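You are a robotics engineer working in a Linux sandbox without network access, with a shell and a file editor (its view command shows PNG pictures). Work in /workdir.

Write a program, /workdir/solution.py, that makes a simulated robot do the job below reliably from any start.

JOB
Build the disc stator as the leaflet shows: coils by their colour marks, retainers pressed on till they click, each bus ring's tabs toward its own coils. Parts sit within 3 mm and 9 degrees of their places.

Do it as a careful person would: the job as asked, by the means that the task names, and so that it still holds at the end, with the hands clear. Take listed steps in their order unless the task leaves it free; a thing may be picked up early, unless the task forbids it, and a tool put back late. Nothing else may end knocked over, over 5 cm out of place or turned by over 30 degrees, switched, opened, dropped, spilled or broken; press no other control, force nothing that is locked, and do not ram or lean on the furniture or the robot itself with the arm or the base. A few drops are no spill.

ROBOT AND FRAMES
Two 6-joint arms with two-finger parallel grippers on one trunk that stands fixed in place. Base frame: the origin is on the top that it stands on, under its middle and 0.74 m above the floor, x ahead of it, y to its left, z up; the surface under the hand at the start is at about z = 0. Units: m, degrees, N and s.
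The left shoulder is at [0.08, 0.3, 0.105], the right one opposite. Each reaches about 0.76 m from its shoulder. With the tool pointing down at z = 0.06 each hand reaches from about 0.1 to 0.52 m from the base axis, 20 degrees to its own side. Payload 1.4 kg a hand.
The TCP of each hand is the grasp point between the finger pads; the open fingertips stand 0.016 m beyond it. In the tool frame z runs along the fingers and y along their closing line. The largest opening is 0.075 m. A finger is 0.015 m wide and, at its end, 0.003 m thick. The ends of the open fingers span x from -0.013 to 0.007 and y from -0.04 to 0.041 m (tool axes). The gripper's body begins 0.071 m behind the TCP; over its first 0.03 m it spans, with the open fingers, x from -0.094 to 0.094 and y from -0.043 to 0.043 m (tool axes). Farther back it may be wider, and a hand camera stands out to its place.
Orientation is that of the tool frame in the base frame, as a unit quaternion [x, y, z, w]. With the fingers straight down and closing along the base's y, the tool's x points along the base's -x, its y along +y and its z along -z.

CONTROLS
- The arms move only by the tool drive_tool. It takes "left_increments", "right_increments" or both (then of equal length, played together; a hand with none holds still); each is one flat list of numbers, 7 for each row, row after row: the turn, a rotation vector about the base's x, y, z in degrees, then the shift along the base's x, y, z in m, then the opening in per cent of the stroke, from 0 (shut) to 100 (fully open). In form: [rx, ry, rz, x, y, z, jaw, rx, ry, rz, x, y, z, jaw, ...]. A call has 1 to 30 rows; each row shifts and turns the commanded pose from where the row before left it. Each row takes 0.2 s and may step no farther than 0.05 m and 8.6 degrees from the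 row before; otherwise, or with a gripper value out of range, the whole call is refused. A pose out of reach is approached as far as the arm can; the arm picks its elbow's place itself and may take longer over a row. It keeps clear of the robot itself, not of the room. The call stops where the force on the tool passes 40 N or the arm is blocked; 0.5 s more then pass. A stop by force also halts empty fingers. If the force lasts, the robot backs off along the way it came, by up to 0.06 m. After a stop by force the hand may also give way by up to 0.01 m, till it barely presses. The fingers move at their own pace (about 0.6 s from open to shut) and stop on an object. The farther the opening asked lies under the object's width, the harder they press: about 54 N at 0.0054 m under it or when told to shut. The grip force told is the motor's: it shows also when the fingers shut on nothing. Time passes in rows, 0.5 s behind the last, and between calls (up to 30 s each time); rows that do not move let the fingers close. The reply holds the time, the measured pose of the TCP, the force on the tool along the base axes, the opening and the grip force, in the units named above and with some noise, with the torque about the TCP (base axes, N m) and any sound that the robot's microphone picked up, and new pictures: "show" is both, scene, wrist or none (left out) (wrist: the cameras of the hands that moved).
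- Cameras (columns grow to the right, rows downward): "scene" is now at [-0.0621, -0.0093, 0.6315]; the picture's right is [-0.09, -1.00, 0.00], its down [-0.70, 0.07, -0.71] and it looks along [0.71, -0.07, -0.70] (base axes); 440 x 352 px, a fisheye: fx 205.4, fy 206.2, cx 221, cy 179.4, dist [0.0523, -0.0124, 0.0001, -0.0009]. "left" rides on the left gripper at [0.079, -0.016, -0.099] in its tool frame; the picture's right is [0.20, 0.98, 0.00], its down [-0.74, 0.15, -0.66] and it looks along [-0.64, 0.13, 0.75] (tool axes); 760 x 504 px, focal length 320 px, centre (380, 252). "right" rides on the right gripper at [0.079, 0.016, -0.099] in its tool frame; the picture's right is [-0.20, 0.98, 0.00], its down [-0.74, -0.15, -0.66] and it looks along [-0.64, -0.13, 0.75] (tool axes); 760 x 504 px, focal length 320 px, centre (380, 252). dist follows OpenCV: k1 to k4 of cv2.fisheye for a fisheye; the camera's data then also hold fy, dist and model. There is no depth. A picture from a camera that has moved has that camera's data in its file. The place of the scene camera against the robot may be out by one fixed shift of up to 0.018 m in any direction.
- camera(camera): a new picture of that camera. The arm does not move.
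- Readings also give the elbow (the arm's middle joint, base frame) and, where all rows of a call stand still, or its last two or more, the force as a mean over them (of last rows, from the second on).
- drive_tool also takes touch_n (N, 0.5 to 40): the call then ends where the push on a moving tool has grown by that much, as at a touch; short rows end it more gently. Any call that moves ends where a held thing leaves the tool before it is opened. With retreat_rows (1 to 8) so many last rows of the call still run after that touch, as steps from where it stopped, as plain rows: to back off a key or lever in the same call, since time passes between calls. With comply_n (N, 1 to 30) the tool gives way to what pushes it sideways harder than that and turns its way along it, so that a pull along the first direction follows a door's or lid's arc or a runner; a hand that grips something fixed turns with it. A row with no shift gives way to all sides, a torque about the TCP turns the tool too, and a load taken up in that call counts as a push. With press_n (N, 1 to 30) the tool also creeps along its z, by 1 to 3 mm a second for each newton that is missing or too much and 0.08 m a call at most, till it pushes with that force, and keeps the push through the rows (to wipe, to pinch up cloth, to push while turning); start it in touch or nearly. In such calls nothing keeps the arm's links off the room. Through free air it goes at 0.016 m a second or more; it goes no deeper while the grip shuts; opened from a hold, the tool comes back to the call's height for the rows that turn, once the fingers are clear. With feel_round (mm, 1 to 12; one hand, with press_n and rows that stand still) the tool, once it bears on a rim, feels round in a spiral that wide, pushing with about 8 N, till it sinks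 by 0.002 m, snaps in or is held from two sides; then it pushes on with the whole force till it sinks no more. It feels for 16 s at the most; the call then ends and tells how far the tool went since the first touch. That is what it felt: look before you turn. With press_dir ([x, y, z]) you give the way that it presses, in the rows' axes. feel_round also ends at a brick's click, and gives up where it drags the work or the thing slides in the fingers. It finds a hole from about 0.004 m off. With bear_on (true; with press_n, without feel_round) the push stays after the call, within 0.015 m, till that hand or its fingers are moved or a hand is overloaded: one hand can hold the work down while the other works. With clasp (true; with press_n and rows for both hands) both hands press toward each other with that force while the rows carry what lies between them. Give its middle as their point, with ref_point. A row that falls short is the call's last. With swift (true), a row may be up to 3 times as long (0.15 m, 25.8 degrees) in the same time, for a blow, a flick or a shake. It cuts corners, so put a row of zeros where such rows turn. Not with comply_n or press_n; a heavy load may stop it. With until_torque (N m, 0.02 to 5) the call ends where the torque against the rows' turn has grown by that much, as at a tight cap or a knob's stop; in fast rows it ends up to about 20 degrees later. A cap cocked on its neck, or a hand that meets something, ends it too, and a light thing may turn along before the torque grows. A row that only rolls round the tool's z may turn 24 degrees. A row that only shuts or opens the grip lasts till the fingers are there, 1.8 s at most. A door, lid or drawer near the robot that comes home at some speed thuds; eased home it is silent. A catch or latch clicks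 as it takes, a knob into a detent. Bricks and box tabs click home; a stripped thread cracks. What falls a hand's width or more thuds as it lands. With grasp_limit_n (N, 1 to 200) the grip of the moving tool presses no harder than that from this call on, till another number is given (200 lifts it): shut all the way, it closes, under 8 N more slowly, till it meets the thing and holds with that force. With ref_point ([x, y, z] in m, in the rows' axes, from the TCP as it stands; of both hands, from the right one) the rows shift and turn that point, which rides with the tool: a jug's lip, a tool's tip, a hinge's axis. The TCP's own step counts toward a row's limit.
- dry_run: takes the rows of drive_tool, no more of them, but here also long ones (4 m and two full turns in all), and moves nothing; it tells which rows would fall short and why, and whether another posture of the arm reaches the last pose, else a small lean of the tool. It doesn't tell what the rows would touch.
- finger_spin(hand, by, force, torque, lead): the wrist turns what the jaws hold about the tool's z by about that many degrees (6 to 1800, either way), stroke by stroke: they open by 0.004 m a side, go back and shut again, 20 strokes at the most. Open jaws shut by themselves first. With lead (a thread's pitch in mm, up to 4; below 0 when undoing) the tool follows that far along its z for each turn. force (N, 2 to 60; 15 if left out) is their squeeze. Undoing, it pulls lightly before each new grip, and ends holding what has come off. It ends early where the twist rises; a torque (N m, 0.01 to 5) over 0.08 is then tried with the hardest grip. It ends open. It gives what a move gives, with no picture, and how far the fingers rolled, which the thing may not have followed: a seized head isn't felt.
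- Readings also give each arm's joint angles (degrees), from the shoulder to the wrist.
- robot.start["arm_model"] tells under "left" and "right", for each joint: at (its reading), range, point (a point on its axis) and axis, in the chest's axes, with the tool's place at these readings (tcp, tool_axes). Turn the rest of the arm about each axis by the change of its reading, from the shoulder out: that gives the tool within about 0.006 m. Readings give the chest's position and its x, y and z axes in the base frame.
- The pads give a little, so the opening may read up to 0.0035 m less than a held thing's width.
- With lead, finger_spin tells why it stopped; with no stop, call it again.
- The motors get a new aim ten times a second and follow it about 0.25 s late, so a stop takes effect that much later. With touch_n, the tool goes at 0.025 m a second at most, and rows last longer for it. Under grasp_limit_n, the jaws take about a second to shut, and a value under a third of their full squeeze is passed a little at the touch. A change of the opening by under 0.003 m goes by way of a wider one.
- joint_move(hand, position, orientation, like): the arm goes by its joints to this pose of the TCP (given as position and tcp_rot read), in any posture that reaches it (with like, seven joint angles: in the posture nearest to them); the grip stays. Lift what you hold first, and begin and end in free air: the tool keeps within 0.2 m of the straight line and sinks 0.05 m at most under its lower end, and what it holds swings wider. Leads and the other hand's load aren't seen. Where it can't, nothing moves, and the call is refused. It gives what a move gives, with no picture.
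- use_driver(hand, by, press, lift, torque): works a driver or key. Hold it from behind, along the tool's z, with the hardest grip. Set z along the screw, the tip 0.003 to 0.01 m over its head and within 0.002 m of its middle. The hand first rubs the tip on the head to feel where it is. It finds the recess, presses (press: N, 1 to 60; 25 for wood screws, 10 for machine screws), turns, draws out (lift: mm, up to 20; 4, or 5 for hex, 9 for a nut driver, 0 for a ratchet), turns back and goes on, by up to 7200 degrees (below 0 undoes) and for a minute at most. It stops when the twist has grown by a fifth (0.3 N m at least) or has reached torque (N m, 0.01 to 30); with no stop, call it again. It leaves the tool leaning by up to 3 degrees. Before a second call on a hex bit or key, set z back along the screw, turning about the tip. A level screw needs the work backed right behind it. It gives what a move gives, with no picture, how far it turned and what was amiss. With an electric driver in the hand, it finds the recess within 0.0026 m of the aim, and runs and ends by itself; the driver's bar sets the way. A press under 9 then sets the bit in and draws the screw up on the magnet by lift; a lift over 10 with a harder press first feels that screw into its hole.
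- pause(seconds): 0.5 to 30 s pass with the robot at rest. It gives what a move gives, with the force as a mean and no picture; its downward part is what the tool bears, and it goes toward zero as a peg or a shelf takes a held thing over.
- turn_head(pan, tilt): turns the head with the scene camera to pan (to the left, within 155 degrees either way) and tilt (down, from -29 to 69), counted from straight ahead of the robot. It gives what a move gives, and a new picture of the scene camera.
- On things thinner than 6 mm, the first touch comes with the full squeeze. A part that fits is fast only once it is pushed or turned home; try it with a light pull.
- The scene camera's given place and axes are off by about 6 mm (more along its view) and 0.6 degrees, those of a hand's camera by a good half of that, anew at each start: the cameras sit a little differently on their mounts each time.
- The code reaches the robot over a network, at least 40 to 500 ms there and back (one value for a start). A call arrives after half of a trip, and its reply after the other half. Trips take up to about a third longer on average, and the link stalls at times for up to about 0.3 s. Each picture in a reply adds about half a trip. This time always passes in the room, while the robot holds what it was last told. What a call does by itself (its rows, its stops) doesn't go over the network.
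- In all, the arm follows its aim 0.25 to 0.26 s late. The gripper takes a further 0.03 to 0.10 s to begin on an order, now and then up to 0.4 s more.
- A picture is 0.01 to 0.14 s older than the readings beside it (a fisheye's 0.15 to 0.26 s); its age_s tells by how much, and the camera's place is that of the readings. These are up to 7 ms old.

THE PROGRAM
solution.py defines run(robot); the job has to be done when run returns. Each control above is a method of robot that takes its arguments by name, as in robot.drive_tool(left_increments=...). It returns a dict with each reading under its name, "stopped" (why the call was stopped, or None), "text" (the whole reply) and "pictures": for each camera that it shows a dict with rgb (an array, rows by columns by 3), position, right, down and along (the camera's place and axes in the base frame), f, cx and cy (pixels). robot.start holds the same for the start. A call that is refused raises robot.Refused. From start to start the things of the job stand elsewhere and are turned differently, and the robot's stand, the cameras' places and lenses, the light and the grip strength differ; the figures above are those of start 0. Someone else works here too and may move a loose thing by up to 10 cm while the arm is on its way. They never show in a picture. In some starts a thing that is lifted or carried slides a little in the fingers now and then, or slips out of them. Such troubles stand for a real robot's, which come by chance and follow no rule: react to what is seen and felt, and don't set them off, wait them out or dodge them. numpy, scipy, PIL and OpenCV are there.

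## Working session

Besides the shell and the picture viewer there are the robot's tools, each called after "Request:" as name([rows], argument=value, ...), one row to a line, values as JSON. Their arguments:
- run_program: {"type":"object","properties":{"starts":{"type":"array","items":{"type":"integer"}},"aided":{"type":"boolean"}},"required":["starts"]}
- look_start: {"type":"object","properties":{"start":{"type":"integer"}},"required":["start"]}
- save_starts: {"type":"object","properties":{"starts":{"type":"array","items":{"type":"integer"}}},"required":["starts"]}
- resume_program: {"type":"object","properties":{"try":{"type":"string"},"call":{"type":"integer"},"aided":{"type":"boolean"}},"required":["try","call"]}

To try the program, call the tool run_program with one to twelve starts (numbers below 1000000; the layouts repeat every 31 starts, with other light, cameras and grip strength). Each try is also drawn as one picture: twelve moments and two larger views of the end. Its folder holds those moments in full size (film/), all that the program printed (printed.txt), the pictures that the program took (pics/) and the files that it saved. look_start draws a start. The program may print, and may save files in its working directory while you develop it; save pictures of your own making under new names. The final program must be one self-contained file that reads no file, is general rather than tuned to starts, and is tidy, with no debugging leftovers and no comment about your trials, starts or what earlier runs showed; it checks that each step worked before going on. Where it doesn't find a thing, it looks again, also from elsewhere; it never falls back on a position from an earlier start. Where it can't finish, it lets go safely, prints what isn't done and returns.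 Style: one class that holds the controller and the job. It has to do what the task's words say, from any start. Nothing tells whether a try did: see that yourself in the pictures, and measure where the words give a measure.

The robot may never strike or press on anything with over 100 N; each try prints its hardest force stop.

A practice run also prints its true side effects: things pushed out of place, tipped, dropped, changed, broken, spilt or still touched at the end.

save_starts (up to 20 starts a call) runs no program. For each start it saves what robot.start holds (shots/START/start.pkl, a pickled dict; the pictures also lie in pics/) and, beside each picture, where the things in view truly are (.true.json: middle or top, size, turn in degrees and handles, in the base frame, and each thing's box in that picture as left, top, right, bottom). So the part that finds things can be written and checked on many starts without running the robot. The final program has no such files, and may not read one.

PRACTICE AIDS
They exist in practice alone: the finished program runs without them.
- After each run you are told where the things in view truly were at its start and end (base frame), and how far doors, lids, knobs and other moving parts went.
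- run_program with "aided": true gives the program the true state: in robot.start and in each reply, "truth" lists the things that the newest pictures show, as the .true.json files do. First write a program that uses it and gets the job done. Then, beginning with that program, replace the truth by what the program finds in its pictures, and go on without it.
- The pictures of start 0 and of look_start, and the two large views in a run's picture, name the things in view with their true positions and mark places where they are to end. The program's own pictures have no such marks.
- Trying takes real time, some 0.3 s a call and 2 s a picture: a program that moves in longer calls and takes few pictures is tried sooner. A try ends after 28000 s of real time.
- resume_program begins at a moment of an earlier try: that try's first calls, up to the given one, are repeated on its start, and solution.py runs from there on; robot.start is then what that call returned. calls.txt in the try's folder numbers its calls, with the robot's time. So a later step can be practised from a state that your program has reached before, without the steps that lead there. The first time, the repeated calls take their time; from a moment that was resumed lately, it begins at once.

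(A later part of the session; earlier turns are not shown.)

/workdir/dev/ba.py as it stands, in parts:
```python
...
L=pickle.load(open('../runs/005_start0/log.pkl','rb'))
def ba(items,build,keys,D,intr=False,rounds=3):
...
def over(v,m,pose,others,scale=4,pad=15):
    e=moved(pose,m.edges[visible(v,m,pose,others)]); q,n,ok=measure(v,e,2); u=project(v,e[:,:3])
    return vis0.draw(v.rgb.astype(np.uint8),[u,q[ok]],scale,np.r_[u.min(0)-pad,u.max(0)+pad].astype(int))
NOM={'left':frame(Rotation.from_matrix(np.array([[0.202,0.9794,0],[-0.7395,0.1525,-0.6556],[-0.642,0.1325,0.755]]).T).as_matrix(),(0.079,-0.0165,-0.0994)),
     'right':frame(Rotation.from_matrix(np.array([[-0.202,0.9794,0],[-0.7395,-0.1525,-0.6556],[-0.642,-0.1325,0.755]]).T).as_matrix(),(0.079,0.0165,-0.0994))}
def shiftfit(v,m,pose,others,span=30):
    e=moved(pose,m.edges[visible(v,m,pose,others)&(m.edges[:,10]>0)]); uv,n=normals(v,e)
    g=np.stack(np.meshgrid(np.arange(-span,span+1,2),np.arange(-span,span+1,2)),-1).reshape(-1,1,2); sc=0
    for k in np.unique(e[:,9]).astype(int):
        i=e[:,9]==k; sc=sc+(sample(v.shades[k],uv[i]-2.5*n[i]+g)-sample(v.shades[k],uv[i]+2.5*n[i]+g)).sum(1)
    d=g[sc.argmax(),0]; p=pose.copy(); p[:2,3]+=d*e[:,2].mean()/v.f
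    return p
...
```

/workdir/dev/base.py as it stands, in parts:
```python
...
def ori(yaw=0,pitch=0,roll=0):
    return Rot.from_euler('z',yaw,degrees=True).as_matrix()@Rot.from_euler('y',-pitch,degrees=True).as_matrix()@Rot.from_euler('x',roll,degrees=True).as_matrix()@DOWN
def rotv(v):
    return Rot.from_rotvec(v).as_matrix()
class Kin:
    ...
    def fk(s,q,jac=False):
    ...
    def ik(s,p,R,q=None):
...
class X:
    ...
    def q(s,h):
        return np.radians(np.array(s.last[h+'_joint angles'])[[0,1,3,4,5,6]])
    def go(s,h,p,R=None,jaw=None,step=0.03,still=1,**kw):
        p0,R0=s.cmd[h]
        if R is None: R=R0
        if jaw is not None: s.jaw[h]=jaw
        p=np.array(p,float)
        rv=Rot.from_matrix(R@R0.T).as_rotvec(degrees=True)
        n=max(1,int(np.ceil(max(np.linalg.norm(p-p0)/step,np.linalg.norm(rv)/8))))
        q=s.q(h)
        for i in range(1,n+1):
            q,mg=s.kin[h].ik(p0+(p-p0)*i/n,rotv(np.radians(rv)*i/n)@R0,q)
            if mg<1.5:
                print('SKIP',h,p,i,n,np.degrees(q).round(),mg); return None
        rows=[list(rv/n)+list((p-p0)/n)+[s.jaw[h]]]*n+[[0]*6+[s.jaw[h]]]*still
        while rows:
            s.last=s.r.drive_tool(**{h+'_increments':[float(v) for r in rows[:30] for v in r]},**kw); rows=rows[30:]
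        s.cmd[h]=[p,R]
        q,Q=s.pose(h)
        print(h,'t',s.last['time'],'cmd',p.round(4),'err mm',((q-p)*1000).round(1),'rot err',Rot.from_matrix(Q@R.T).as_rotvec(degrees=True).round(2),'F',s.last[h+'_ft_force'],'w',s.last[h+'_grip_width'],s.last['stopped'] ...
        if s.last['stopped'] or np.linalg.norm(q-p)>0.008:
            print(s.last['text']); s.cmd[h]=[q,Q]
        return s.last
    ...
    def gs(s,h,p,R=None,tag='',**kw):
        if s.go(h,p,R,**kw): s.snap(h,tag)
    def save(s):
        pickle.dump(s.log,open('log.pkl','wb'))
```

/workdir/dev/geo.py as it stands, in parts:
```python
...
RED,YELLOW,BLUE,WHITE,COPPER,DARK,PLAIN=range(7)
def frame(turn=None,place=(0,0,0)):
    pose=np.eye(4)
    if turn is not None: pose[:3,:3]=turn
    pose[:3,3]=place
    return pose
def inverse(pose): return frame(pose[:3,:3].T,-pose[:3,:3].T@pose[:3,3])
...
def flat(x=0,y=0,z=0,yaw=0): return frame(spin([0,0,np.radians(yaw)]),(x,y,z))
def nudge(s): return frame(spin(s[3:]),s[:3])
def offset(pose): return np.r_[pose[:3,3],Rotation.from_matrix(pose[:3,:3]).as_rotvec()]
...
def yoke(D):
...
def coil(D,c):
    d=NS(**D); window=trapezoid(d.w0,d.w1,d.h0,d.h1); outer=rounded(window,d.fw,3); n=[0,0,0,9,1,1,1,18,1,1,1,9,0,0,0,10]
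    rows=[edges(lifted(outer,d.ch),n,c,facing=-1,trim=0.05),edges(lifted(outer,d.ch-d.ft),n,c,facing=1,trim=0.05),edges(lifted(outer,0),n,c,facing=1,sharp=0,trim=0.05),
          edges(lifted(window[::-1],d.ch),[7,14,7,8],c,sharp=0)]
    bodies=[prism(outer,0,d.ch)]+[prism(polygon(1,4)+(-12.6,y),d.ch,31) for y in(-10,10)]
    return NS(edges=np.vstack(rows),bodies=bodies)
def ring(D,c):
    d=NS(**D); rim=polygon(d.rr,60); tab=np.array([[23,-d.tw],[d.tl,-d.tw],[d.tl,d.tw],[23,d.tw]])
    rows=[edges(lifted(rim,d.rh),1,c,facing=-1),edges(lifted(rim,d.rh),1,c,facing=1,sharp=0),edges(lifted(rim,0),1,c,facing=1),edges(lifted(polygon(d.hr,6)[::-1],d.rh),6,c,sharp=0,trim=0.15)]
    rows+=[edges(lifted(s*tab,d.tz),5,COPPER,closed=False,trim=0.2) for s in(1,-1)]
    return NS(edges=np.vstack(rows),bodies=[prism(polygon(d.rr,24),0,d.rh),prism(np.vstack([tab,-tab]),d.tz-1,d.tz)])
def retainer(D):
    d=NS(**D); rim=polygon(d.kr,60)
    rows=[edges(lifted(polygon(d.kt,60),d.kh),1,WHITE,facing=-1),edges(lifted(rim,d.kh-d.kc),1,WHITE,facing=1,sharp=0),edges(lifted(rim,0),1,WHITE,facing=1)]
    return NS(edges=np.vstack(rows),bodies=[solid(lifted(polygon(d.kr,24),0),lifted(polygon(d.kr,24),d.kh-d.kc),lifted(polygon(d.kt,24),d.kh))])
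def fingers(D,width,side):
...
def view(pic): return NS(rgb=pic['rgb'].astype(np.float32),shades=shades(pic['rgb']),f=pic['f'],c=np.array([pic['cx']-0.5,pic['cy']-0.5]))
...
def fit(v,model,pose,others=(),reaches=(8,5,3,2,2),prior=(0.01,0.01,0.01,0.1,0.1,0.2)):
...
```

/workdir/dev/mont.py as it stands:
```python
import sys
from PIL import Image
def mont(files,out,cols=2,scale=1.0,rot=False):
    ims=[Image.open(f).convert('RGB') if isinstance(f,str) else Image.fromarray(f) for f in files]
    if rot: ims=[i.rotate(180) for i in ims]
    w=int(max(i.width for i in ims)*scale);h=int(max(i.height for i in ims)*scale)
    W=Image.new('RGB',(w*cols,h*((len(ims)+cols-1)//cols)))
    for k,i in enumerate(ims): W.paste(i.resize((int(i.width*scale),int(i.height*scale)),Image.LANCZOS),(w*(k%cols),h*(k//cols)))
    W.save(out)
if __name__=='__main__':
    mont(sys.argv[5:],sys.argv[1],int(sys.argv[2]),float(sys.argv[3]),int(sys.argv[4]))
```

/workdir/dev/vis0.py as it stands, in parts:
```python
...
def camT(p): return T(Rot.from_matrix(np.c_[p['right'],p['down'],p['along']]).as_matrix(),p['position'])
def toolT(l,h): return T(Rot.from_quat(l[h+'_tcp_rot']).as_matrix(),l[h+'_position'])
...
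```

View /workdir/view/a.png

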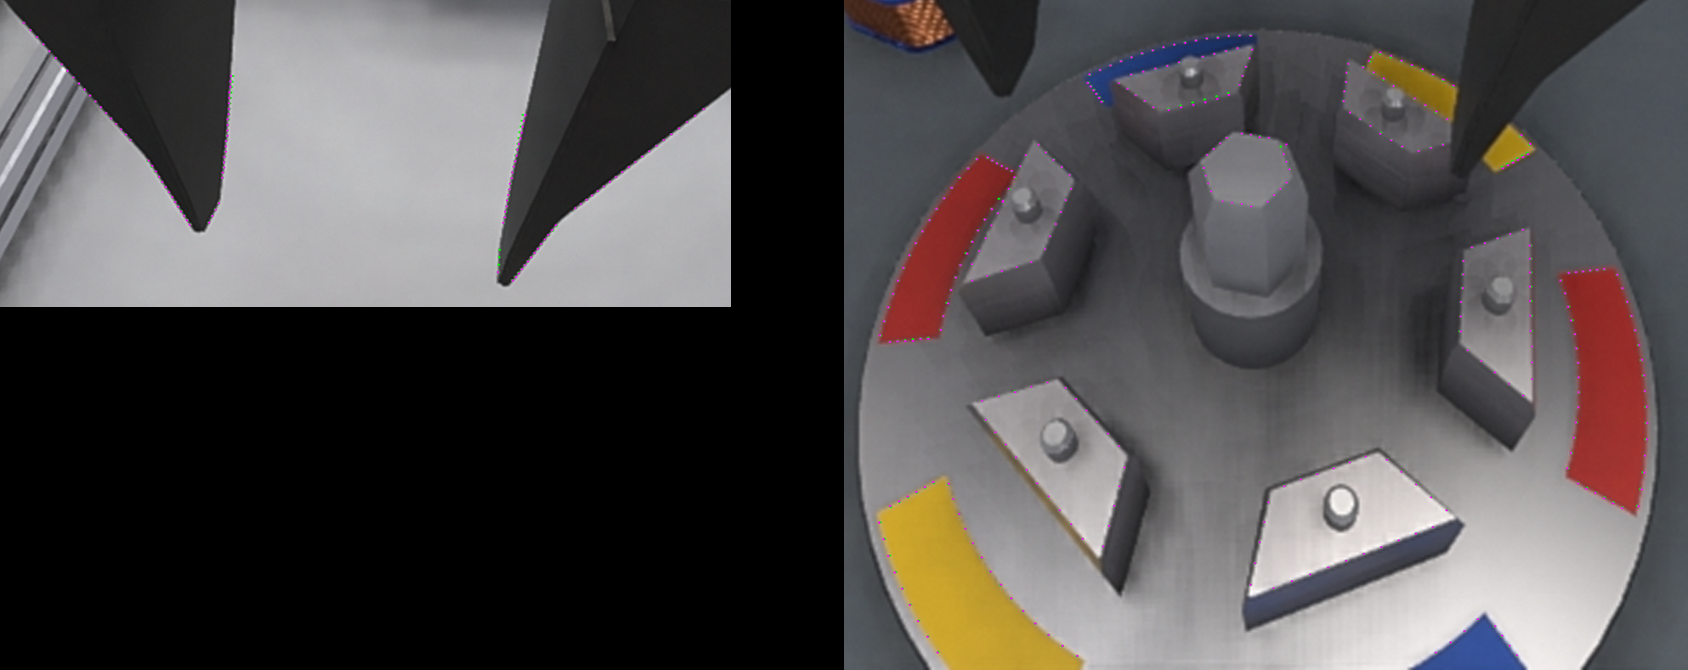

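```bash
cd /workdir/dev; cat > ba2.py <<'E'
from ba import *
X=pickle.load(open('X0.pkl','rb'))
items=[]
for i,M in pickle.load(open('yk.pkl','rb'))[0]:
    items.append([view(L[i]['pictures']['left']),M,[(fingers(D,0.075,0),X['left'])],0])
ba(items,lambda D,a:yoke(D),['ri','ha','zt','t0','t1','s0','s1','hx','zh'],D,False,1)
out=[]
for tag,W,build,keys in [('coil',flat(0.279,0.255,0,-112),lambda D,a:coil(D,RED),['w1','h0','h1','fw','ch','ft']),('ring',flat(0.337,-0.374,0,71),lambda D,a:ring(D,YELLOW),['rh','hr','tw','tl','tz']),('ret',flat(0.312,-0.204),lambda D,a:retainer(D),['kt','kc'])]:
    items=[]
    for l in L:
        if l['tag']!=tag: continue
        h=l['cam']; v=view(l['pictures'][h]); o=[(fingers(D,0.075,0),X[h])]; m=build(D,0)
        M=X[h]@inverse(vis0.toolT(l,h))@W
        r=fit(v,m,shiftfit(v,m,M,o),o,(8,8,5,3,2,2)); print(tag,round(r.share,2),offset(inverse(M)@r.pose)*[1e3,1e3,1e3,57.3,57.3,57.3])
        items.append([v,r.pose,o,0])
    ba(items,build,keys,D,False,3)
    out+=[over(x[0],build(D,0),x[1],x[2],4) for x in items[:(7 if tag=='coil' else 3):2]]
mont(out,'../view/a.png',3,1)
E
python3 ba2.py
```

```text
intr [0. 0. 0. 0.] {'ri': 73.362, 'ha': 17.971, 'zt': 34.275, 't0': 44.248, 't1': 58.124, 's0': 10.196, 's1': 18.832, 'hx': 8.772, 'zh': 67.2} med 0.123 inl 0.985 6510
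sd [20.    20.    20.    20.     0.005  0.003  0.011  0.006  0.006  0.011  0.01   0.007  0.016]
coil 0.74 [ 2.594 -0.433 -1.605 -0.75  -1.353 -1.162]
coil 0.81 [ 2.789 -0.202 -3.644  0.274 -0.661 -1.836]
coil 0.69 [ 1.88   0.427 -2.272  0.422 -2.222 -1.226]
coil 0.82 [ 3.455  0.632 -3.696 -0.509 -1.379 -1.519]
coil 0.74 [ 2.956  0.726 -3.46  -1.346 -2.427 -1.641]
coil 0.8 [ 3.136  0.916 -3.868 -0.428 -3.543 -1.887]
coil 0.72 [ 3.598  0.697 -3.583 -0.525 -1.367 -1.369]
coil 0.86 [ 3.639  0.437 -4.122 -0.342 -2.474 -1.05 ]
coil 0.75 [ 5.568  0.256 -4.694 -2.111 -3.305 -2.217]
coil 0.89 [ 5.687  0.75  -4.73  -1.429 -2.484 -2.542]
intr [0. 0. 0. 0.] {'w1': 8.255, 'h0': 11.408, 'h1': 21.142, 'fw': 7.996, 'ch': 23.479, 'ft': 1.699} med 0.133 inl 0.965 1053
intr [0. 0. 0. 0.] {'w1': 8.23, 'h0': 11.4, 'h1': 21.176, 'fw': 8.035, 'ch': 23.379, 'ft': 1.719} med 0.109 inl 0.95 1055
intr [0. 0. 0. 0.] {'w1': 8.227, 'h0': 11.393, 'h1': 21.187, 'fw': 8.037, 'ch': 23.385, 'ft': 1.766} med 0.107 inl 0.943 1048
sd [20.    20.    20.    20.     0.565  0.374  0.695  0.264  0.769  0.07 ]
ring 0.86 [ 0.851 -0.131 -2.618  1.553  0.418 -2.415]
ring 0.87 [-0.517 -1.419 -2.793  1.514  0.433 -2.713]
ring 0.82 [-1.584 -1.583 -3.584  1.311  0.183 -2.134]
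ring 0.83 [ 1.497 -0.765 -2.704  1.529  0.569 -2.562]
ring 0.86 [ 0.504  0.879 -2.744  1.332  0.321 -1.936]
ring 0.79 [-2.179  1.434 -3.753  1.089  0.24  -2.91 ]
intr [0. 0. 0. 0.] {'rh': 7.772, 'hr': 11.868, 'tw': 5.922, 'tl': 32.895, 'tz': 4.16} med 0.078 inl 0.989 847
intr [0. 0. 0. 0.] {'rh': 7.758, 'hr': 11.866, 'tw': 5.921, 'tl': 32.889, 'tz': 4.165} med 0.068 inl 0.989 845
intr [0. 0. 0. 0.] {'rh': 7.758, 'hr': 11.867, 'tw': 5.923, 'tl': 32.887, 'tz': 4.17} med 0.07 inl 0.989 845
sd [20.    20.    20.    20.     0.044  0.009  0.012  0.02   0.045]
ret 0.67 [-1.908 -1.857 -2.213  0.215  1.87  -0.064]
ret 0.72 [-1.152 -1.668 -0.935  0.104  2.147 -0.001]
ret 0.69 [ 0.042 -1.229 -0.452  1.131  2.717  0.007]
intr [0. 0. 0. 0.] {'kt': 13.755, 'kc': 0.598} med 0.133 inl 0.96 176
intr [0. 0. 0. 0.] {'kt': 13.898, 'kc': 0.08} med 0.105 inl 0.966 175
intr [0. 0. 0. 0.] {'kt': 13.909, 'kc': -0.258} med 0.093 inl 0.966 175
sd [20.    20.    20.    20.     0.049  0.327]
```

View /workdir/view/a.png

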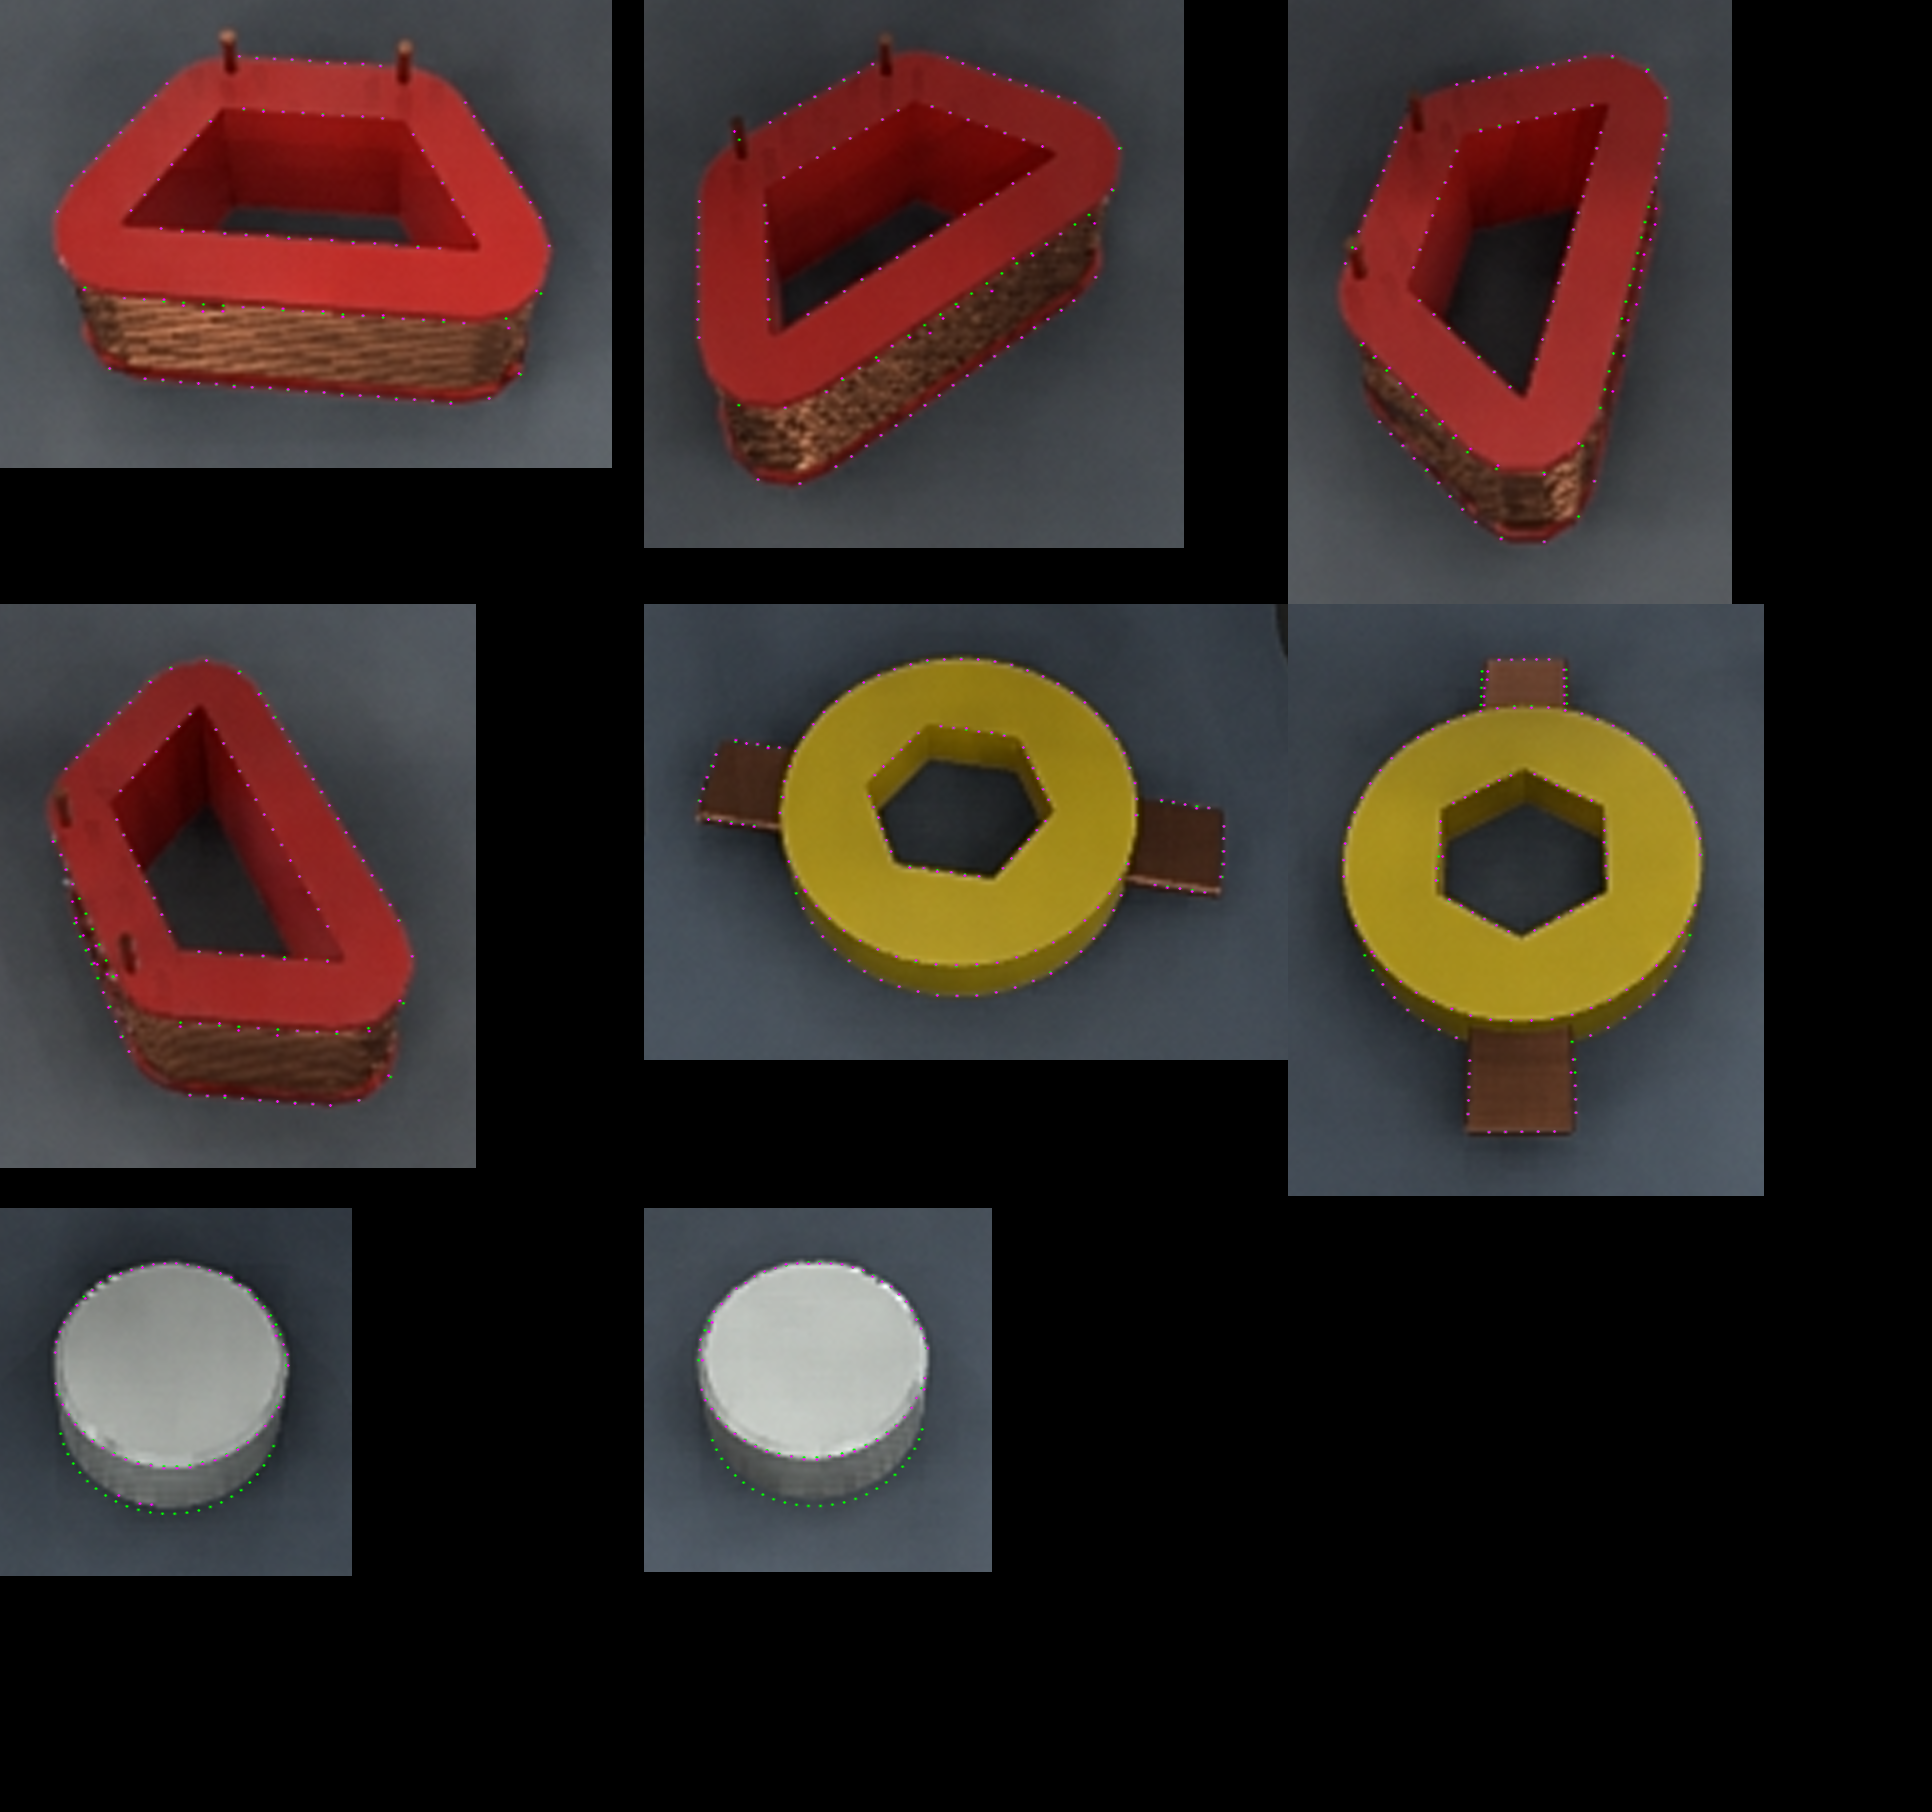

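```bash
cd /workdir; cat dev/base.py | sed "s/^        print(h,'t'/        if 0: print(h,'t'/" > solution.py; cat >> solution.py <<'E'
def run(robot):
    x=X(robot); rng=np.random.default_rng(1)
    Y=np.array([0.32,0.08,0])
    def at(c,yaw,d,z,pitch=0,roll=0):
        return np.r_[c[0]+d*np.cos(np.radians(yaw)),c[1]+d*np.sin(np.radians(yaw)),z],ori(yaw,pitch,roll)
    for yaw,d,z,pi,ro in [(0,0,.1,0,0),(0,-0.12,0.08,0,0),(-40,-0.2,0.1,10,0),(-40,0.05,0.1,-10,0),(-80,-0.15,0.1,15,0),(-100,0.0,0.1,0,15),(-130,-0.08,0.1,0,-10),(-60,-0.08,0.16,20,0),(0,-0.05,0.1,0,10),(50,-0.06,0.1,0,0),(30,0.04,0.1,0,0),(-30,-0.04,0.1,0,0)]:
        x.gs('left',*at(Y,yaw,d,z,pi,ro),'big')
    p0,R0=at(Y,-30,-0.02,0.095)
    p=p0.copy();R=R0.copy()
    for k in range(50):
        s=[0.001,0.002,0.004,0.008][k//4%4]
        p=p+rng.normal(0,s,3)*[1,1,0.5]-0.3*(p-p0); R=rotv(rng.normal(0,s*2,3)-0.3*Rot.from_matrix(R@R0.T).as_rotvec())@R
        x.gs('left',p,R,'small',still=1 if k%2 else 0)
    x.go('left',[0.3,0.35,0.12],ori(0))
    for yaw,d,z,pi,ro in [(50,-0.2,.1,0,0),(55,-0.12,0.08,0,0),(90,-0.15,0.1,10,0),(20,-0.12,0.1,5,0),(0,-0.15,0.1,5,0),(55,-0.02,0.09,15,0),(100,-0.06,0.09,0,0),(70,-0.3,0.08,10,0)]:
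        x.gs('right',*at(Y,yaw,d,z,pi,ro),'big')
    x.save()
E
```

```text
(no output)
```

Request:
run_program(starts=[1,5], aided=true)

```text
start 1: the program ran to its end; ended at 133 s after 139 calls; force stops 0; side effects: none; picture: runs/008_start1/film.png
truly, at the start (base frame, m): red coil middle [0.224, 0.243, 0.016], turned 8.0 degrees; yellow coil middle [0.302, 0.325, 0.016], turned 178.0 degrees; blue coil middle [0.373, 0.343, 0.016], turned 87.0 degrees; blue coil middle [0.403, 0.248, 0.016], turned -39.0 degrees; red coil middle [0.558, 0.39, 0.016], turned -25.0 degrees; yellow coil middle [0.414, 0.439, 0.016], turned -110.0 degrees; red bus ring middle [0.429, -0.221, 0.004], turned 72.0 degrees; yellow bus ring middle [0.295, -0.336, 0.004], turned 30.0 degrees; blue bus ring middle [0.221, -0.226, 0.004], turned -7.0 degrees; coil retainer middle [0.196, -0.064, 0.006], turned -165.0 degrees; coil retainer middle [0.255, -0.094, 0.006], turned -76.0 degrees; coil retainer middle [0.366, -0.053, 0.006], turned 152.0 degrees; coil retainer middle [0.437, -0.066, 0.006], turned 166.0 degrees; coil retainer middle [0.33, -0.124, 0.006], turned 126.0 degrees; coil retainer middle [0.487, -0.064, 0.006], turned -92.0 degrees; stator yoke middle [0.32, 0.08, 0.034], turned -90.0 degrees
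truly, at the end (base frame, m): red coil middle [0.224, 0.243, 0.016], turned 8.0 degrees; yellow coil middle [0.302, 0.325, 0.016], turned 178.0 degrees; blue coil middle [0.373, 0.343, 0.016], turned 87.0 degrees; blue coil middle [0.403, 0.248, 0.016], turned -39.0 degrees; red coil middle [0.558, 0.39, 0.016], turned -25.0 degrees; yellow coil middle [0.414, 0.439, 0.016], turned -110.0 degrees; red bus ring middle [0.429, -0.221, 0.004], turned 72.0 degrees; yellow bus ring middle [0.295, -0.336, 0.004], turned 30.0 degrees; blue bus ring middle [0.221, -0.226, 0.004], turned -7.0 degrees; coil retainer middle [0.196, -0.064, 0.006], turned -165.0 degrees; coil retainer middle [0.255, -0.094, 0.006], turned -76.0 degrees; coil retainer middle [0.366, -0.053, 0.006], turned 152.0 degrees; coil retainer middle [0.437, -0.066, 0.006], turned 166.0 degrees; coil retainer middle [0.33, -0.124, 0.006], turned 126.0 degrees; coil retainer middle [0.487, -0.064, 0.006], turned -92.0 degrees; stator yoke middle [0.32, 0.08, 0.034], turned -90.0 degrees
SKIP left [0.35830222 0.04786062 0.1       ] 8 9 [40. 39. 59. 89. 90.  0.] -1.2753136688626605

start 5: the program ran to its end; ended at 92 s after 139 calls; force stops 0; side effects: none; picture: runs/008_start5/film.png
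truly, at the start (base frame, m): red coil middle [0.287, 0.267, 0.016], turned 101.0 degrees; yellow coil middle [0.165, 0.292, 0.016], turned -55.0 degrees; blue coil middle [0.4, 0.26, 0.016], turned 68.0 degrees; red coil middle [0.483, 0.348, 0.016], turned -85.0 degrees; yellow coil middle [0.42, 0.479, 0.016], turned 3.0 degrees; red bus ring middle [0.418, -0.234, 0.004], turned -8.0 degrees; yellow bus ring middle [0.374, -0.352, 0.004], turned 46.0 degrees; blue bus ring middle [0.197, -0.261, 0.004], turned -12.0 degrees; coil retainer middle [0.222, -0.133, 0.006], turned -179.0 degrees; coil retainer middle [0.164, -0.069, 0.006], turned -150.0 degrees; coil retainer middle [0.372, -0.077, 0.006], turned -155.0 degrees; coil retainer middle [0.327, -0.225, 0.006], turned -116.0 degrees; coil retainer middle [0.446, 0.044, 0.006], turned -85.0 degrees; coil retainer middle [0.502, -0.108, 0.006], turned -122.0 degrees; stator yoke middle [0.32, 0.08, 0.034], turned -90.0 degrees; leaflet middle [0.642, 0.182, 0.133], turned -94.0 degrees
truly, at the end (base frame, m): red coil middle [0.287, 0.267, 0.016], turned 101.0 degrees; yellow coil middle [0.165, 0.292, 0.016], turned -55.0 degrees; blue coil middle [0.4, 0.26, 0.016], turned 68.0 degrees; red coil middle [0.483, 0.348, 0.016], turned -85.0 degrees; yellow coil middle [0.42, 0.479, 0.016], turned 3.0 degrees; red bus ring middle [0.418, -0.234, 0.004], turned -8.0 degrees; yellow bus ring middle [0.374, -0.352, 0.004], turned 46.0 degrees; blue bus ring middle [0.197, -0.261, 0.004], turned -12.0 degrees; coil retainer middle [0.222, -0.133, 0.006], turned -179.0 degrees; coil retainer middle [0.164, -0.069, 0.006], turned -150.0 degrees; coil retainer middle [0.372, -0.077, 0.006], turned -155.0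 degrees; coil retainer middle [0.327, -0.225, 0.006], turned -116.0 degrees; coil retainer middle [0.446, 0.044, 0.006], turned -85.0 degrees; coil retainer middle [0.502, -0.108, 0.006], turned -122.0 degrees; stator yoke middle [0.32, 0.08, 0.034], turned -90.0 degrees; leaflet middle [0.642, 0.182, 0.133], turned -94.0 degrees
SKIP left [0.35830222 0.04786062 0.1       ] 8 9 [40. 39. 59. 89. 90.  0.] -1.3302618177229573
```

```bash
cd /workdir/dev; python3 - <<'E'
import re
s=open('geo.py').read()
s=re.sub(r"D=dict\(ri.*?kr=","D=dict(ri=73.36,ro=87.3,ha=17.97,zt=34.27,t0=44.25,t1=58.12,s0=10.2,s1=18.83,hx=8.77,zh=67.2,\n w0=-8.55,w1=8.55,h0=11.3,h1=21.05,fw=7.97,ch=23.2,ft=1.7,\n rr=22.,rh=7.8,hr=11.87,tw=5.92,tl=32.9,tz=4.17,\n kr=",s,flags=re.S)
open('geo.py','w').write(s)
E
cat > kin.py <<'E'
from ba import *
from base import Kin
import glob
def load(run,s):
    st=pickle.load(open(f'../shots/{s}/start.pkl','rb')); L=pickle.load(open(f'../runs/{run}/log.pkl','rb'))
    K={h:Kin(st,h) for h in('left','right')}; out=[]; X={}; W=flat(0.32,0.08,0,-90); Y=yoke(D)
    for h in K:
        v=view(st['pictures'][h]); m=fingers(D,st[h+'_grip_width'],NOM[h][1,3]); r=fit(v,m,shiftfit(v,m,inverse(NOM[h]),[]),prior=[0.005]*3+[0.004]*3); X[h]=r.pose
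        print(h,r.share,offset(inverse(r.pose)@inverse(NOM[h]))*1000)
    for l in L:
        if l['tag'] not in('big','small','yoke'): continue
        h=l['cam']; v=view(l['pictures'][h]); o=[(fingers(D,0.075,0),X[h])]; Tt=vis0.toolT(l,h)
        M=X[h]@inverse(Tt)@W
        r=fit(v,Y,shiftfit(v,Y,M,o,40),o,(14,12,8,5,3,2,2),[0.03]*3+[0.2]*3)
        qr=np.radians(np.array(l[h+'_joint angles'])[[0,1,3,4,5,6]])
        out.append(NS(h=h,tag=l['tag'],M=r.pose,info=r.info,share=r.share,qr=qr,q=K[h].ik(Tt[:3,3],Tt[:3,:3],qr)[0],qc=K[h].ik(*l['cmd'],qr)[0],T=Tt,C=vis0.camT(l['pictures'][h]),cmd=l['cmd']))
    return NS(K=K,obs=out,X=X)
if __name__=='__main__':
    R={s:load(run,s) for run,s in(('005_start0',0),('008_start1',1),('008_start5',5))}
    pickle.dump(R,open('kin.pkl','wb'))
    for o in R[1].obs[8:50]:
        T=flat(0.32,0.08,0,-90)@inverse(o.M)@R[1].X[o.h]; qt=R[1].K[o.h].ik(T[:3,3],T[:3,:3],o.q)[0]
        print(o.h[0],o.tag[0],'%.2f'%o.share,'cmd',np.degrees(o.qc).round(2),'lag',np.degrees(o.qc-o.q).round(2),'true',np.degrees(qt-o.q).round(2),((T-o.T)[:3,3]*1e3).round(1))
    print(np.std([offset(inverse(o.T)@o.C@inverse(NOM['left'])) for o in R[1].obs if o.h=='left'],0)*1e3,np.mean([offset(inverse(o.T)@o.C@inverse(NOM['left'])) for o in R[1].obs if o.h=='left'],0)*1e3)
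E
python3 kin.py
```

```text
left 0.9051724137931034 [-0.368 -4.045  1.519  1.01  -0.95  -0.549]
right 0.9568965517241379 [-1.028  0.85  -4.929 -2.136 -1.028  1.188]
left 0.9310344827586207 [ 4.13   3.134 -6.14   0.459 -1.084 -0.31 ]
right 0.9568965517241379 [-1.035 -2.762  0.241 -2.207 -1.752  1.208]
left 0.9396551724137931 [ 7.208 -3.435 -2.054  0.146 -0.895 -0.159]
right 0.9482758620689655 [-1.532 -0.663 -3.634  1.69   0.155 -0.874]
l b 0.99 cmd [42.96 15.3  92.89 71.81 90.   92.96] lag [ 0.03 -0.13  0.17 -0.17 -0.3   0.33] true [-0.63  0.22 -0.29  1.01 -0.58  1.65] [0.6 2.4 0.5]
l b 1.00 cmd [28.17 23.49 81.85 74.66 90.   58.17] lag [-0.13  0.17 -0.34  0.34 -0.16 -0.4 ] true [-0.64  0.1  -0.43  0.86 -0.65  1.56] [0.4 1.5 1.9]
l b 0.98 cmd [40.14 16.05 91.93 72.02 90.   10.14] lag [ 0.36 -0.03 -0.2   0.18  0.15  0.02] true [-0.67 -0.16  0.11  0.66 -0.61  1.68] [-1.9  2.2  1. ]
l s 1.00 cmd [39.36 20.45 87.18 72.35 89.82  9.41] lag [-0.22  0.04 -0.18  0.38 -0.17 -0.38] true [-0.57 -0.13  0.04  0.6  -0.75  1.61] [-2.   1.3  1.1]
l s 1.00 cmd [39.41 20.32 87.34 72.35 89.9   9.51] lag [-0.09 -0.1   0.    0.37 -0.09 -0.33] true [-0.56 -0.12  0.08  0.6  -0.77  1.49] [-2.1  1.5  0.9]
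l s 0.99 cmd [39.59 20.33 87.41 72.32 89.98  9.62] lag [-0.06 -0.11 -0.02  0.33  0.03 -0.12] true [-0.72 -0.12  0.12  0.61 -0.73  1.58] [-1.7  2.3  0.8]
l s 1.00 cmd [39.63 20.37 87.36 72.4  89.86  9.76] lag [-0.1  -0.09 -0.09  0.36 -0.03  0.06] true [-0.8  -0.17  0.12  0.63 -0.69  1.62] [-1.4  2.7  1.1]
l s 0.99 cmd [40.57 20.01 87.88 72.17 89.8  10.71] lag [ 0.04 -0.26  0.04 -0.02 -0.05  0.45] true [-0.74 -0.3   0.35  0.47 -0.62  1.63] [-1.7  2.8  0.8]
l s 1.00 cmd [40.21 21.62 85.8  73.04 90.12 10.46] lag [ 0.12  0.46 -0.65  0.8   0.18  0.17] true [-0.51 -0.2   0.13  0.6  -0.72  1.59] [-2.4  1.4  1.2]
l s 1.00 cmd [40.63 21.41 85.96 72.75 90.29 10.65] lag [ 0.15  0.11 -0.44  0.51  0.13  0.19] true [-0.79 -0.23  0.16  0.61 -0.73  1.55] [-1.4  2.7  1.2]
l s 1.00 cmd [40.58 21.42 85.96 72.73 90.21 10.47] lag [ 0.08  0.12 -0.42  0.47  0.06  0.11] true [-0.79 -0.23  0.18  0.59 -0.73  1.65] [-1.5  2.7  1.2]
l s 1.00 cmd [39.41 21.06 86.31 72.73 89.65  9.11] lag [ 0.06 -0.15 -0.11  0.34 -0.1   0.03] true [-0.61 -0.13  0.11  0.61 -0.72  1.64] [-2.   1.8  0.9]
l s 1.00 cmd [39.81 21.69 84.96 72.97 90.11  9.45] lag [ 0.26  0.06 -0.19  0.35  0.34  0.18] true [-0.77 -0.23  0.18  0.54 -0.64  1.58] [-1.2  2.8  1.1]
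l s 1.00 cmd [39.41 21.01 86.48 71.99 89.62  8.95] lag [ 0.09  0.03 -0.26  0.15  0.05  0.01] true [-0.55 -0.12  0.13  0.63 -0.61  1.52] [-2.1  2.   0.7]
l s 1.00 cmd [38.9  21.14 87.13 71.87 89.47  8.44] lag [-0.03  0.02  0.22 -0.05 -0.17 -0.21] true [-0.56 -0.24  0.2   0.56 -0.7   1.57] [-2.3  1.7  1.1]
l s 0.99 cmd [39.57 19.25 89.25 71.88 90.47  7.89] lag [ 0.16 -0.25  0.12 -0.05  0.34 -0.08] true [-0.8  -0.25  0.22  0.54 -0.72  1.73] [-1.6  2.6  1. ]
l s 0.99 cmd [40.74 18.99 88.59 71.67 91.43  8.47] lag [ 0.03 -0.15 -0.16 -0.15  0.42  0.28] true [-0.79 -0.18  0.16  0.57 -0.7   1.59] [-1.4  2.7  0.8]
l s 1.00 cmd [38.84 20.23 87.73 71.81 90.73  7.68] lag [-0.    0.42 -0.64  0.22  0.13 -0.05] true [-0.73 -0.17  0.02  0.81 -0.67  1.69] [-2.   2.6  1.5]
l s 0.99 cmd [38.02 21.89 85.58 72.96 89.73  5.14] lag [-0.05  0.21 -0.19  0.2  -0.19 -0.41] true [-0.5  -0.17  0.09  0.56 -0.62  1.64] [-2.1  1.4  1.1]
l s 1.00 cmd [38.51 21.42 86.28 72.56 89.88  6.6 ] lag [ 0.08 -0.12 -0.12  0.04 -0.05  0.32] true [-0.79 -0.07  0.05  0.72 -0.65  1.54] [-1.5  3.   0.9]
l s 1.00 cmd [38.83 20.98 86.62 72.53 90.01  7.31] lag [-0.07 -0.33  0.2  -0.2   0.08  0.47] true [-0.82 -0.13  0.1   0.53 -0.65  1.58] [-1.   2.6  0.8]
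l s 1.00 cmd [38.9  21.17 86.41 72.52 90.03  7.93] lag [-0.12  0.06 -0.33  0.21 -0.02  0.25] true [-0.81 -0.05  0.05  0.71 -0.72  1.55] [-1.5  2.8  0.8]
l s 1.00 cmd [39.14 20.93 86.76 72.32 90.14  8.54] lag [-0.04 -0.07  0.03 -0.1   0.08  0.47] true [-0.79 -0.11  0.11  0.62 -0.72  1.52] [-1.4  2.6  0.8]
l s 1.00 cmd [39.25 22.35 85.39 72.8  89.84  8.6 ] lag [ 0.05 -0.04  0.08  0.14 -0.13  0.25] true [-0.81 -0.19  0.09  0.57 -0.67  1.44] [-0.9  2.8  1.2]
l s 1.00 cmd [39.42 21.07 87.09 72.08 89.84  9.09] lag [-0.04 -0.63  0.41 -0.26 -0.08  0.37] true [-0.8  -0.18  0.16  0.58 -0.63  1.63] [-1.3  2.9  0.9]
l s 0.99 cmd [39.46 20.52 87.64 71.83 89.79  9.01] lag [-0.11 -0.15 -0.21  0.1  -0.22  0.29] true [-0.88 -0.09  0.09  0.7  -0.72  1.62] [-1.3  3.1  0.8]
l s 0.99 cmd [39.89 21.07 87.02 72.11 90.12  9.56] lag [ 0.17 -0.01  0.    0.11  0.16  0.33] true [-0.81 -0.25  0.16  0.6  -0.65  1.56] [-1.3  3.   1.3]
l s 0.99 cmd [39.89 21.74 86.03 72.59 90.15  9.13] lag [ 0.03  0.2  -0.24  0.51  0.1  -0.13] true [-0.85 -0.21  0.13  0.56 -0.76  1.51] [-1.1  2.7  1.2]
l s 1.00 cmd [39.57 21.93 86.01 71.91 89.9   9.78] lag [-0.1   0.03 -0.13  0.05 -0.15  0.24] true [-0.64 -0.22  0.17  0.55 -0.75  1.54] [-1.9  2.   1.1]
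l s 1.00 cmd [39.86 20.99 88.1  71.12 89.67  9.9 ] lag [-0.04 -0.18 -0.2   0.02 -0.2   0.27] true [-0.8  -0.1   0.1   0.71 -0.58  1.54] [-1.3  3.2  0.9]
l s 1.00 cmd [39.75 21.1  87.32 72.62 89.42  9.87] lag [-0.05  0.04 -0.6   0.81 -0.09  0.2 ] true [-0.7  -0.15  0.1   0.59 -0.64  1.56] [-1.4  2.3  1. ]
l s 0.99 cmd [40.33 20.29 88.2  72.27 89.68 10.57] lag [ 0.1  -0.11 -0.14  0.44  0.08  0.14] true [-0.82 -0.15  0.12  0.62 -0.71  1.51] [-1.2  2.8  1. ]
l s 0.97 cmd [39.96 16.91 93.02 70.35 88.57 11.33] lag [-0.05 -0.06 -0.49  0.4  -0.21  0.28] true [-0.61 -0.16  0.15  0.69 -0.57  1.54] [-2.2  2.3  1. ]
l s 0.99 cmd [40.11 20.77 88.77 72.97 90.52 10.07] lag [-0.11  0.42 -0.84  0.78  0.27 -0.24] true [-0.82 -0.28  0.24  0.38 -0.76  1.67] [-1.1  2.2  1.1]
l s 0.98 cmd [40.54 19.45 91.33 70.77 90.7  11.64] lag [ 0.05 -0.05 -0.34  0.11  0.32  0.34] true [-0.89 -0.14  0.16  0.64 -0.84  1.54] [-1.5  2.8  0.8]
l s 0.98 cmd [40.37 20.28 89.37 71.41 90.28 11.16] lag [ 0.08  0.05 -0.1  -0.01  0.05 -0.06] true [-0.67 -0.32  0.22  0.4  -0.65  1.65] [-1.3  1.8  1.3]
l s 0.99 cmd [40.32 20.63 88.11 72.06 90.45 10.91] lag [ 0.14 -0.02 -0.13  0.33  0.23  0.03] true [-0.56 -0.19  0.16  0.51 -0.65  1.67] [-1.9  1.6  0.9]
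l s 1.00 cmd [40.28 20.54 88.03 72.03 90.55 10.67] lag [ 0.12 -0.09 -0.14  0.22  0.33 -0.06] true [-0.57 -0.15  0.08  0.65 -0.68  1.53] [-2.   1.8  1.1]
l s 1.00 cmd [40.1  20.67 87.6  72.11 90.35 10.23] lag [ 0.13 -0.11 -0.16  0.19  0.18  0.06] true [-0.5  -0.24  0.2   0.58 -0.63  1.7 ] [-2.5  1.6  1.1]
l s 1.00 cmd [40.09 20.5  87.7  72.02 90.3  10.35] lag [ 0.08 -0.27  0.02  0.02  0.13  0.14] true [-0.54 -0.22  0.16  0.54 -0.61  1.65] [-2.   1.6  1.1]
l s 0.99 cmd [40.06 20.15 88.1  71.6  90.3  10.37] lag [ 0.07 -0.06 -0.24  0.15  0.05  0.03] true [-0.52 -0.21  0.22  0.52 -0.69  1.54] [-2.4  1.6  0.8]
l s 1.00 cmd [40.45 20.08 87.97 71.83 90.34 10.19] lag [ 0.19 -0.08 -0.44  0.41  0.08 -0.04] true [-0.8  -0.16  0.14  0.57 -0.71  1.63] [-1.3  2.6  0.9]
[0.223 0.189 0.176 0.918 1.031 0.977] [-0.263  0.543 -0.328 -2.051 -1.833  1.037]
```

```bash
cd /workdir/dev; cat > kin2.py <<'E'
from kin import *
R=pickle.load(open('kin.pkl','rb'))
for s in (1,5):
    O=[o for o in R[s].obs if o.h=='left'][11:]
    qc=np.degrees([o.qc for o in O]); q=np.degrees([o.qr for o in O]); 
    for j in range(6):
        push=(qc[1:,j]-q[:-1,j]); lag=(qc-q)[1:,j]; k=np.argsort(push)
        print(s,j,' '.join('%.1f:%.2f'%(push[i],lag[i]) for i in k[::3]))
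W=flat(0.32,0.08,0,-90)
for s in R:
  for h in('left','right'):
    O=[o for o in R[s].obs if o.h==h]
    if not O: continue
    K=R[s].K[h]; O=O[:22]
    def res(z):
        out=[]
        for o in O:
            p,Q=K.fk(o.q+z[:6]); X=nudge(z[6:12])@R[s].X[h]
            e=offset(inverse(o.M)@X@inverse(frame(Q,p))@W); out.append(e*[1e3,1e3,1e3,200,200,200])
        return np.r_[np.ravel(out),z[:6]/0.04,z[6:9]/0.003,z[9:]/0.006]
    r=least_squares(res,np.zeros(12),x_scale=0.01); e=r.fun[:-12].reshape(-1,6)
    print(s,h,len(O),'dq',np.degrees(r.x[:6]).round(2),'mount',(r.x[6:9]*1e3).round(2),np.degrees(r.x[9:]).round(2),'rms',np.sqrt((e**2).mean(0)).round(2))
E
python3 kin2.py
```

```text
1 0 -1.9:-0.06 -0.9:-0.08 -0.4:-0.00 -0.2:-0.04 -0.1:0.05 -0.0:-0.04 -0.0:-0.10 0.0:-0.07 0.1:0.08 0.1:-0.09 0.2:0.18 0.2:-0.08 0.3:-0.07 0.4:0.01 0.6:0.13 0.9:-0.03 1.3:0.04
1 1 -3.5:-0.09 -1.3:-0.53 -1.0:-0.17 -0.8:-0.11 -0.5:0.05 -0.3:-0.05 -0.2:-0.14 -0.2:-0.17 -0.1:-0.13 -0.0:-0.12 0.1:0.12 0.3:-0.05 0.4:-0.03 0.5:0.09 1.0:0.33 1.9:0.16 3.8:0.47
1 2 -4.7:-0.83 -2.3:-0.13 -1.5:-0.27 -1.3:0.19 -1.0:-0.47 -0.6:-0.11 -0.5:-0.29 -0.4:-0.43 -0.2:-0.07 -0.1:-0.09 0.1:0.06 0.2:0.22 0.4:0.13 0.9:-0.16 1.6:-0.18 2.0:-0.10 4.7:-0.48
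1 3 -1.5:0.35 -0.7:-0.22 -0.5:0.34 -0.3:0.12 -0.2:-0.23 -0.1:-0.18 -0.0:-0.02 0.1:0.02 0.2:0.13 0.3:0.00 0.4:0.37 0.4:0.33 0.5:0.45 0.6:0.37 0.7:0.01 1.3:0.16 3.0:0.77
1 4 -1.0:-0.23 -0.5:-0.25 -0.5:-0.17 -0.3:-0.23 -0.2:-0.11 -0.1:-0.13 -0.1:-0.16 -0.0:-0.12 0.0:0.01 0.1:0.08 0.1:0.10 0.1:0.15 0.2:0.12 0.3:0.28 0.4:0.40 1.0:0.44 2.4:0.45
1 5 -2.7:-0.36 -1.0:-0.17 -0.7:-0.11 -0.5:-0.26 -0.3:0.01 -0.1:-0.04 -0.0:-0.01 0.1:0.07 0.2:0.15 0.2:0.31 0.3:0.15 0.4:0.30 0.6:0.28 0.9:0.36 0.9:0.33 1.0:0.41 1.3:0.34
5 0 -1.8:-0.04 -0.9:0.03 -0.5:-0.16 -0.2:-0.03 -0.2:0.11 -0.1:0.03 0.0:0.03 0.1:0.08 0.1:-0.06 0.3:0.09 0.3:0.12 0.3:0.04 0.4:0.16 0.5:0.31 0.6:0.15 0.9:-0.02 1.5:0.05
5 1 -3.9:-0.69 -1.7:-0.45 -1.1:-0.41 -0.9:-0.26 -0.6:-0.29 -0.5:-0.45 -0.4:-0.31 -0.3:-0.20 -0.2:0.07 -0.2:-0.15 0.0:0.03 0.1:0.08 0.2:-0.29 0.4:-0.04 0.9:0.03 1.6:0.16 3.2:-0.33
5 2 -3.8:0.12 -2.2:0.13 -1.2:-0.32 -1.1:-0.19 -0.8:0.03 -0.5:-0.29 -0.3:0.00 -0.2:-0.23 -0.2:0.14 0.0:0.20 0.3:0.15 0.4:-0.03 0.6:0.25 0.8:0.03 1.4:-0.23 2.2:0.00 5.2:0.47
5 3 -1.8:-0.30 -0.9:-0.26 -0.5:0.02 -0.4:-0.10 -0.4:0.05 -0.2:0.13 -0.1:-0.13 -0.1:-0.08 0.1:-0.04 0.1:0.13 0.2:0.31 0.3:0.27 0.4:0.18 0.5:0.16 0.6:-0.04 1.1:0.01 2.3:0.42
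5 4 -1.1:-0.33 -0.6:-0.17 -0.5:-0.15 -0.3:-0.18 -0.2:-0.03 -0.2:-0.21 -0.1:-0.10 -0.1:-0.15 -0.0:0.08 0.0:0.00 0.0:0.04 0.2:0.05 0.2:0.18 0.3:0.27 0.4:0.39 1.0:0.24 2.4:0.55
5 5 -2.8:-0.23 -1.1:-0.25 -0.8:-0.33 -0.5:-0.05 -0.3:-0.23 -0.2:-0.08 -0.0:0.17 0.1:-0.02 0.1:-0.00 0.2:0.20 0.3:0.19 0.3:0.33 0.6:0.32 0.8:0.32 1.0:0.56 1.2:0.32 1.5:0.26
0 left 20 dq [ 0.95  0.02 -0.13  0.04  2.39  1.91] mount [-0.21  0.13  1.56] [0.13 0.05 0.11] rms [0.49 0.42 0.34 0.24 0.31 0.4 ]
1 left 22 dq [-0.76  0.15  0.85 -0.3  -0.84  1.47] mount [-0.   -2.43  4.22] [ 0.2  -0.05  0.  ] rms [0.63 0.72 0.41 0.4  0.36 0.5 ]
1 right 8 dq [-0.5   0.03  0.66 -0.16 -1.63  1.04] mount [0.57 0.5  3.99] [0.5  0.06 0.01] rms [0.77 0.9  1.03 0.52 0.58 0.37]
5 left 22 dq [ 0.85  0.27  0.12 -0.23  2.49 -0.12] mount [ 0.28 -1.89  3.65] [0.16 0.07 0.05] rms [0.61 0.69 0.36 0.4  0.45 0.46]
5 right 8 dq [ 0.31  0.81 -0.49  0.56  1.17 -1.45] mount [-0.01 -0.95  3.14] [0.2  0.15 0.18] rms [0.52 0.35 0.52 0.47 0.51 0.25]
```

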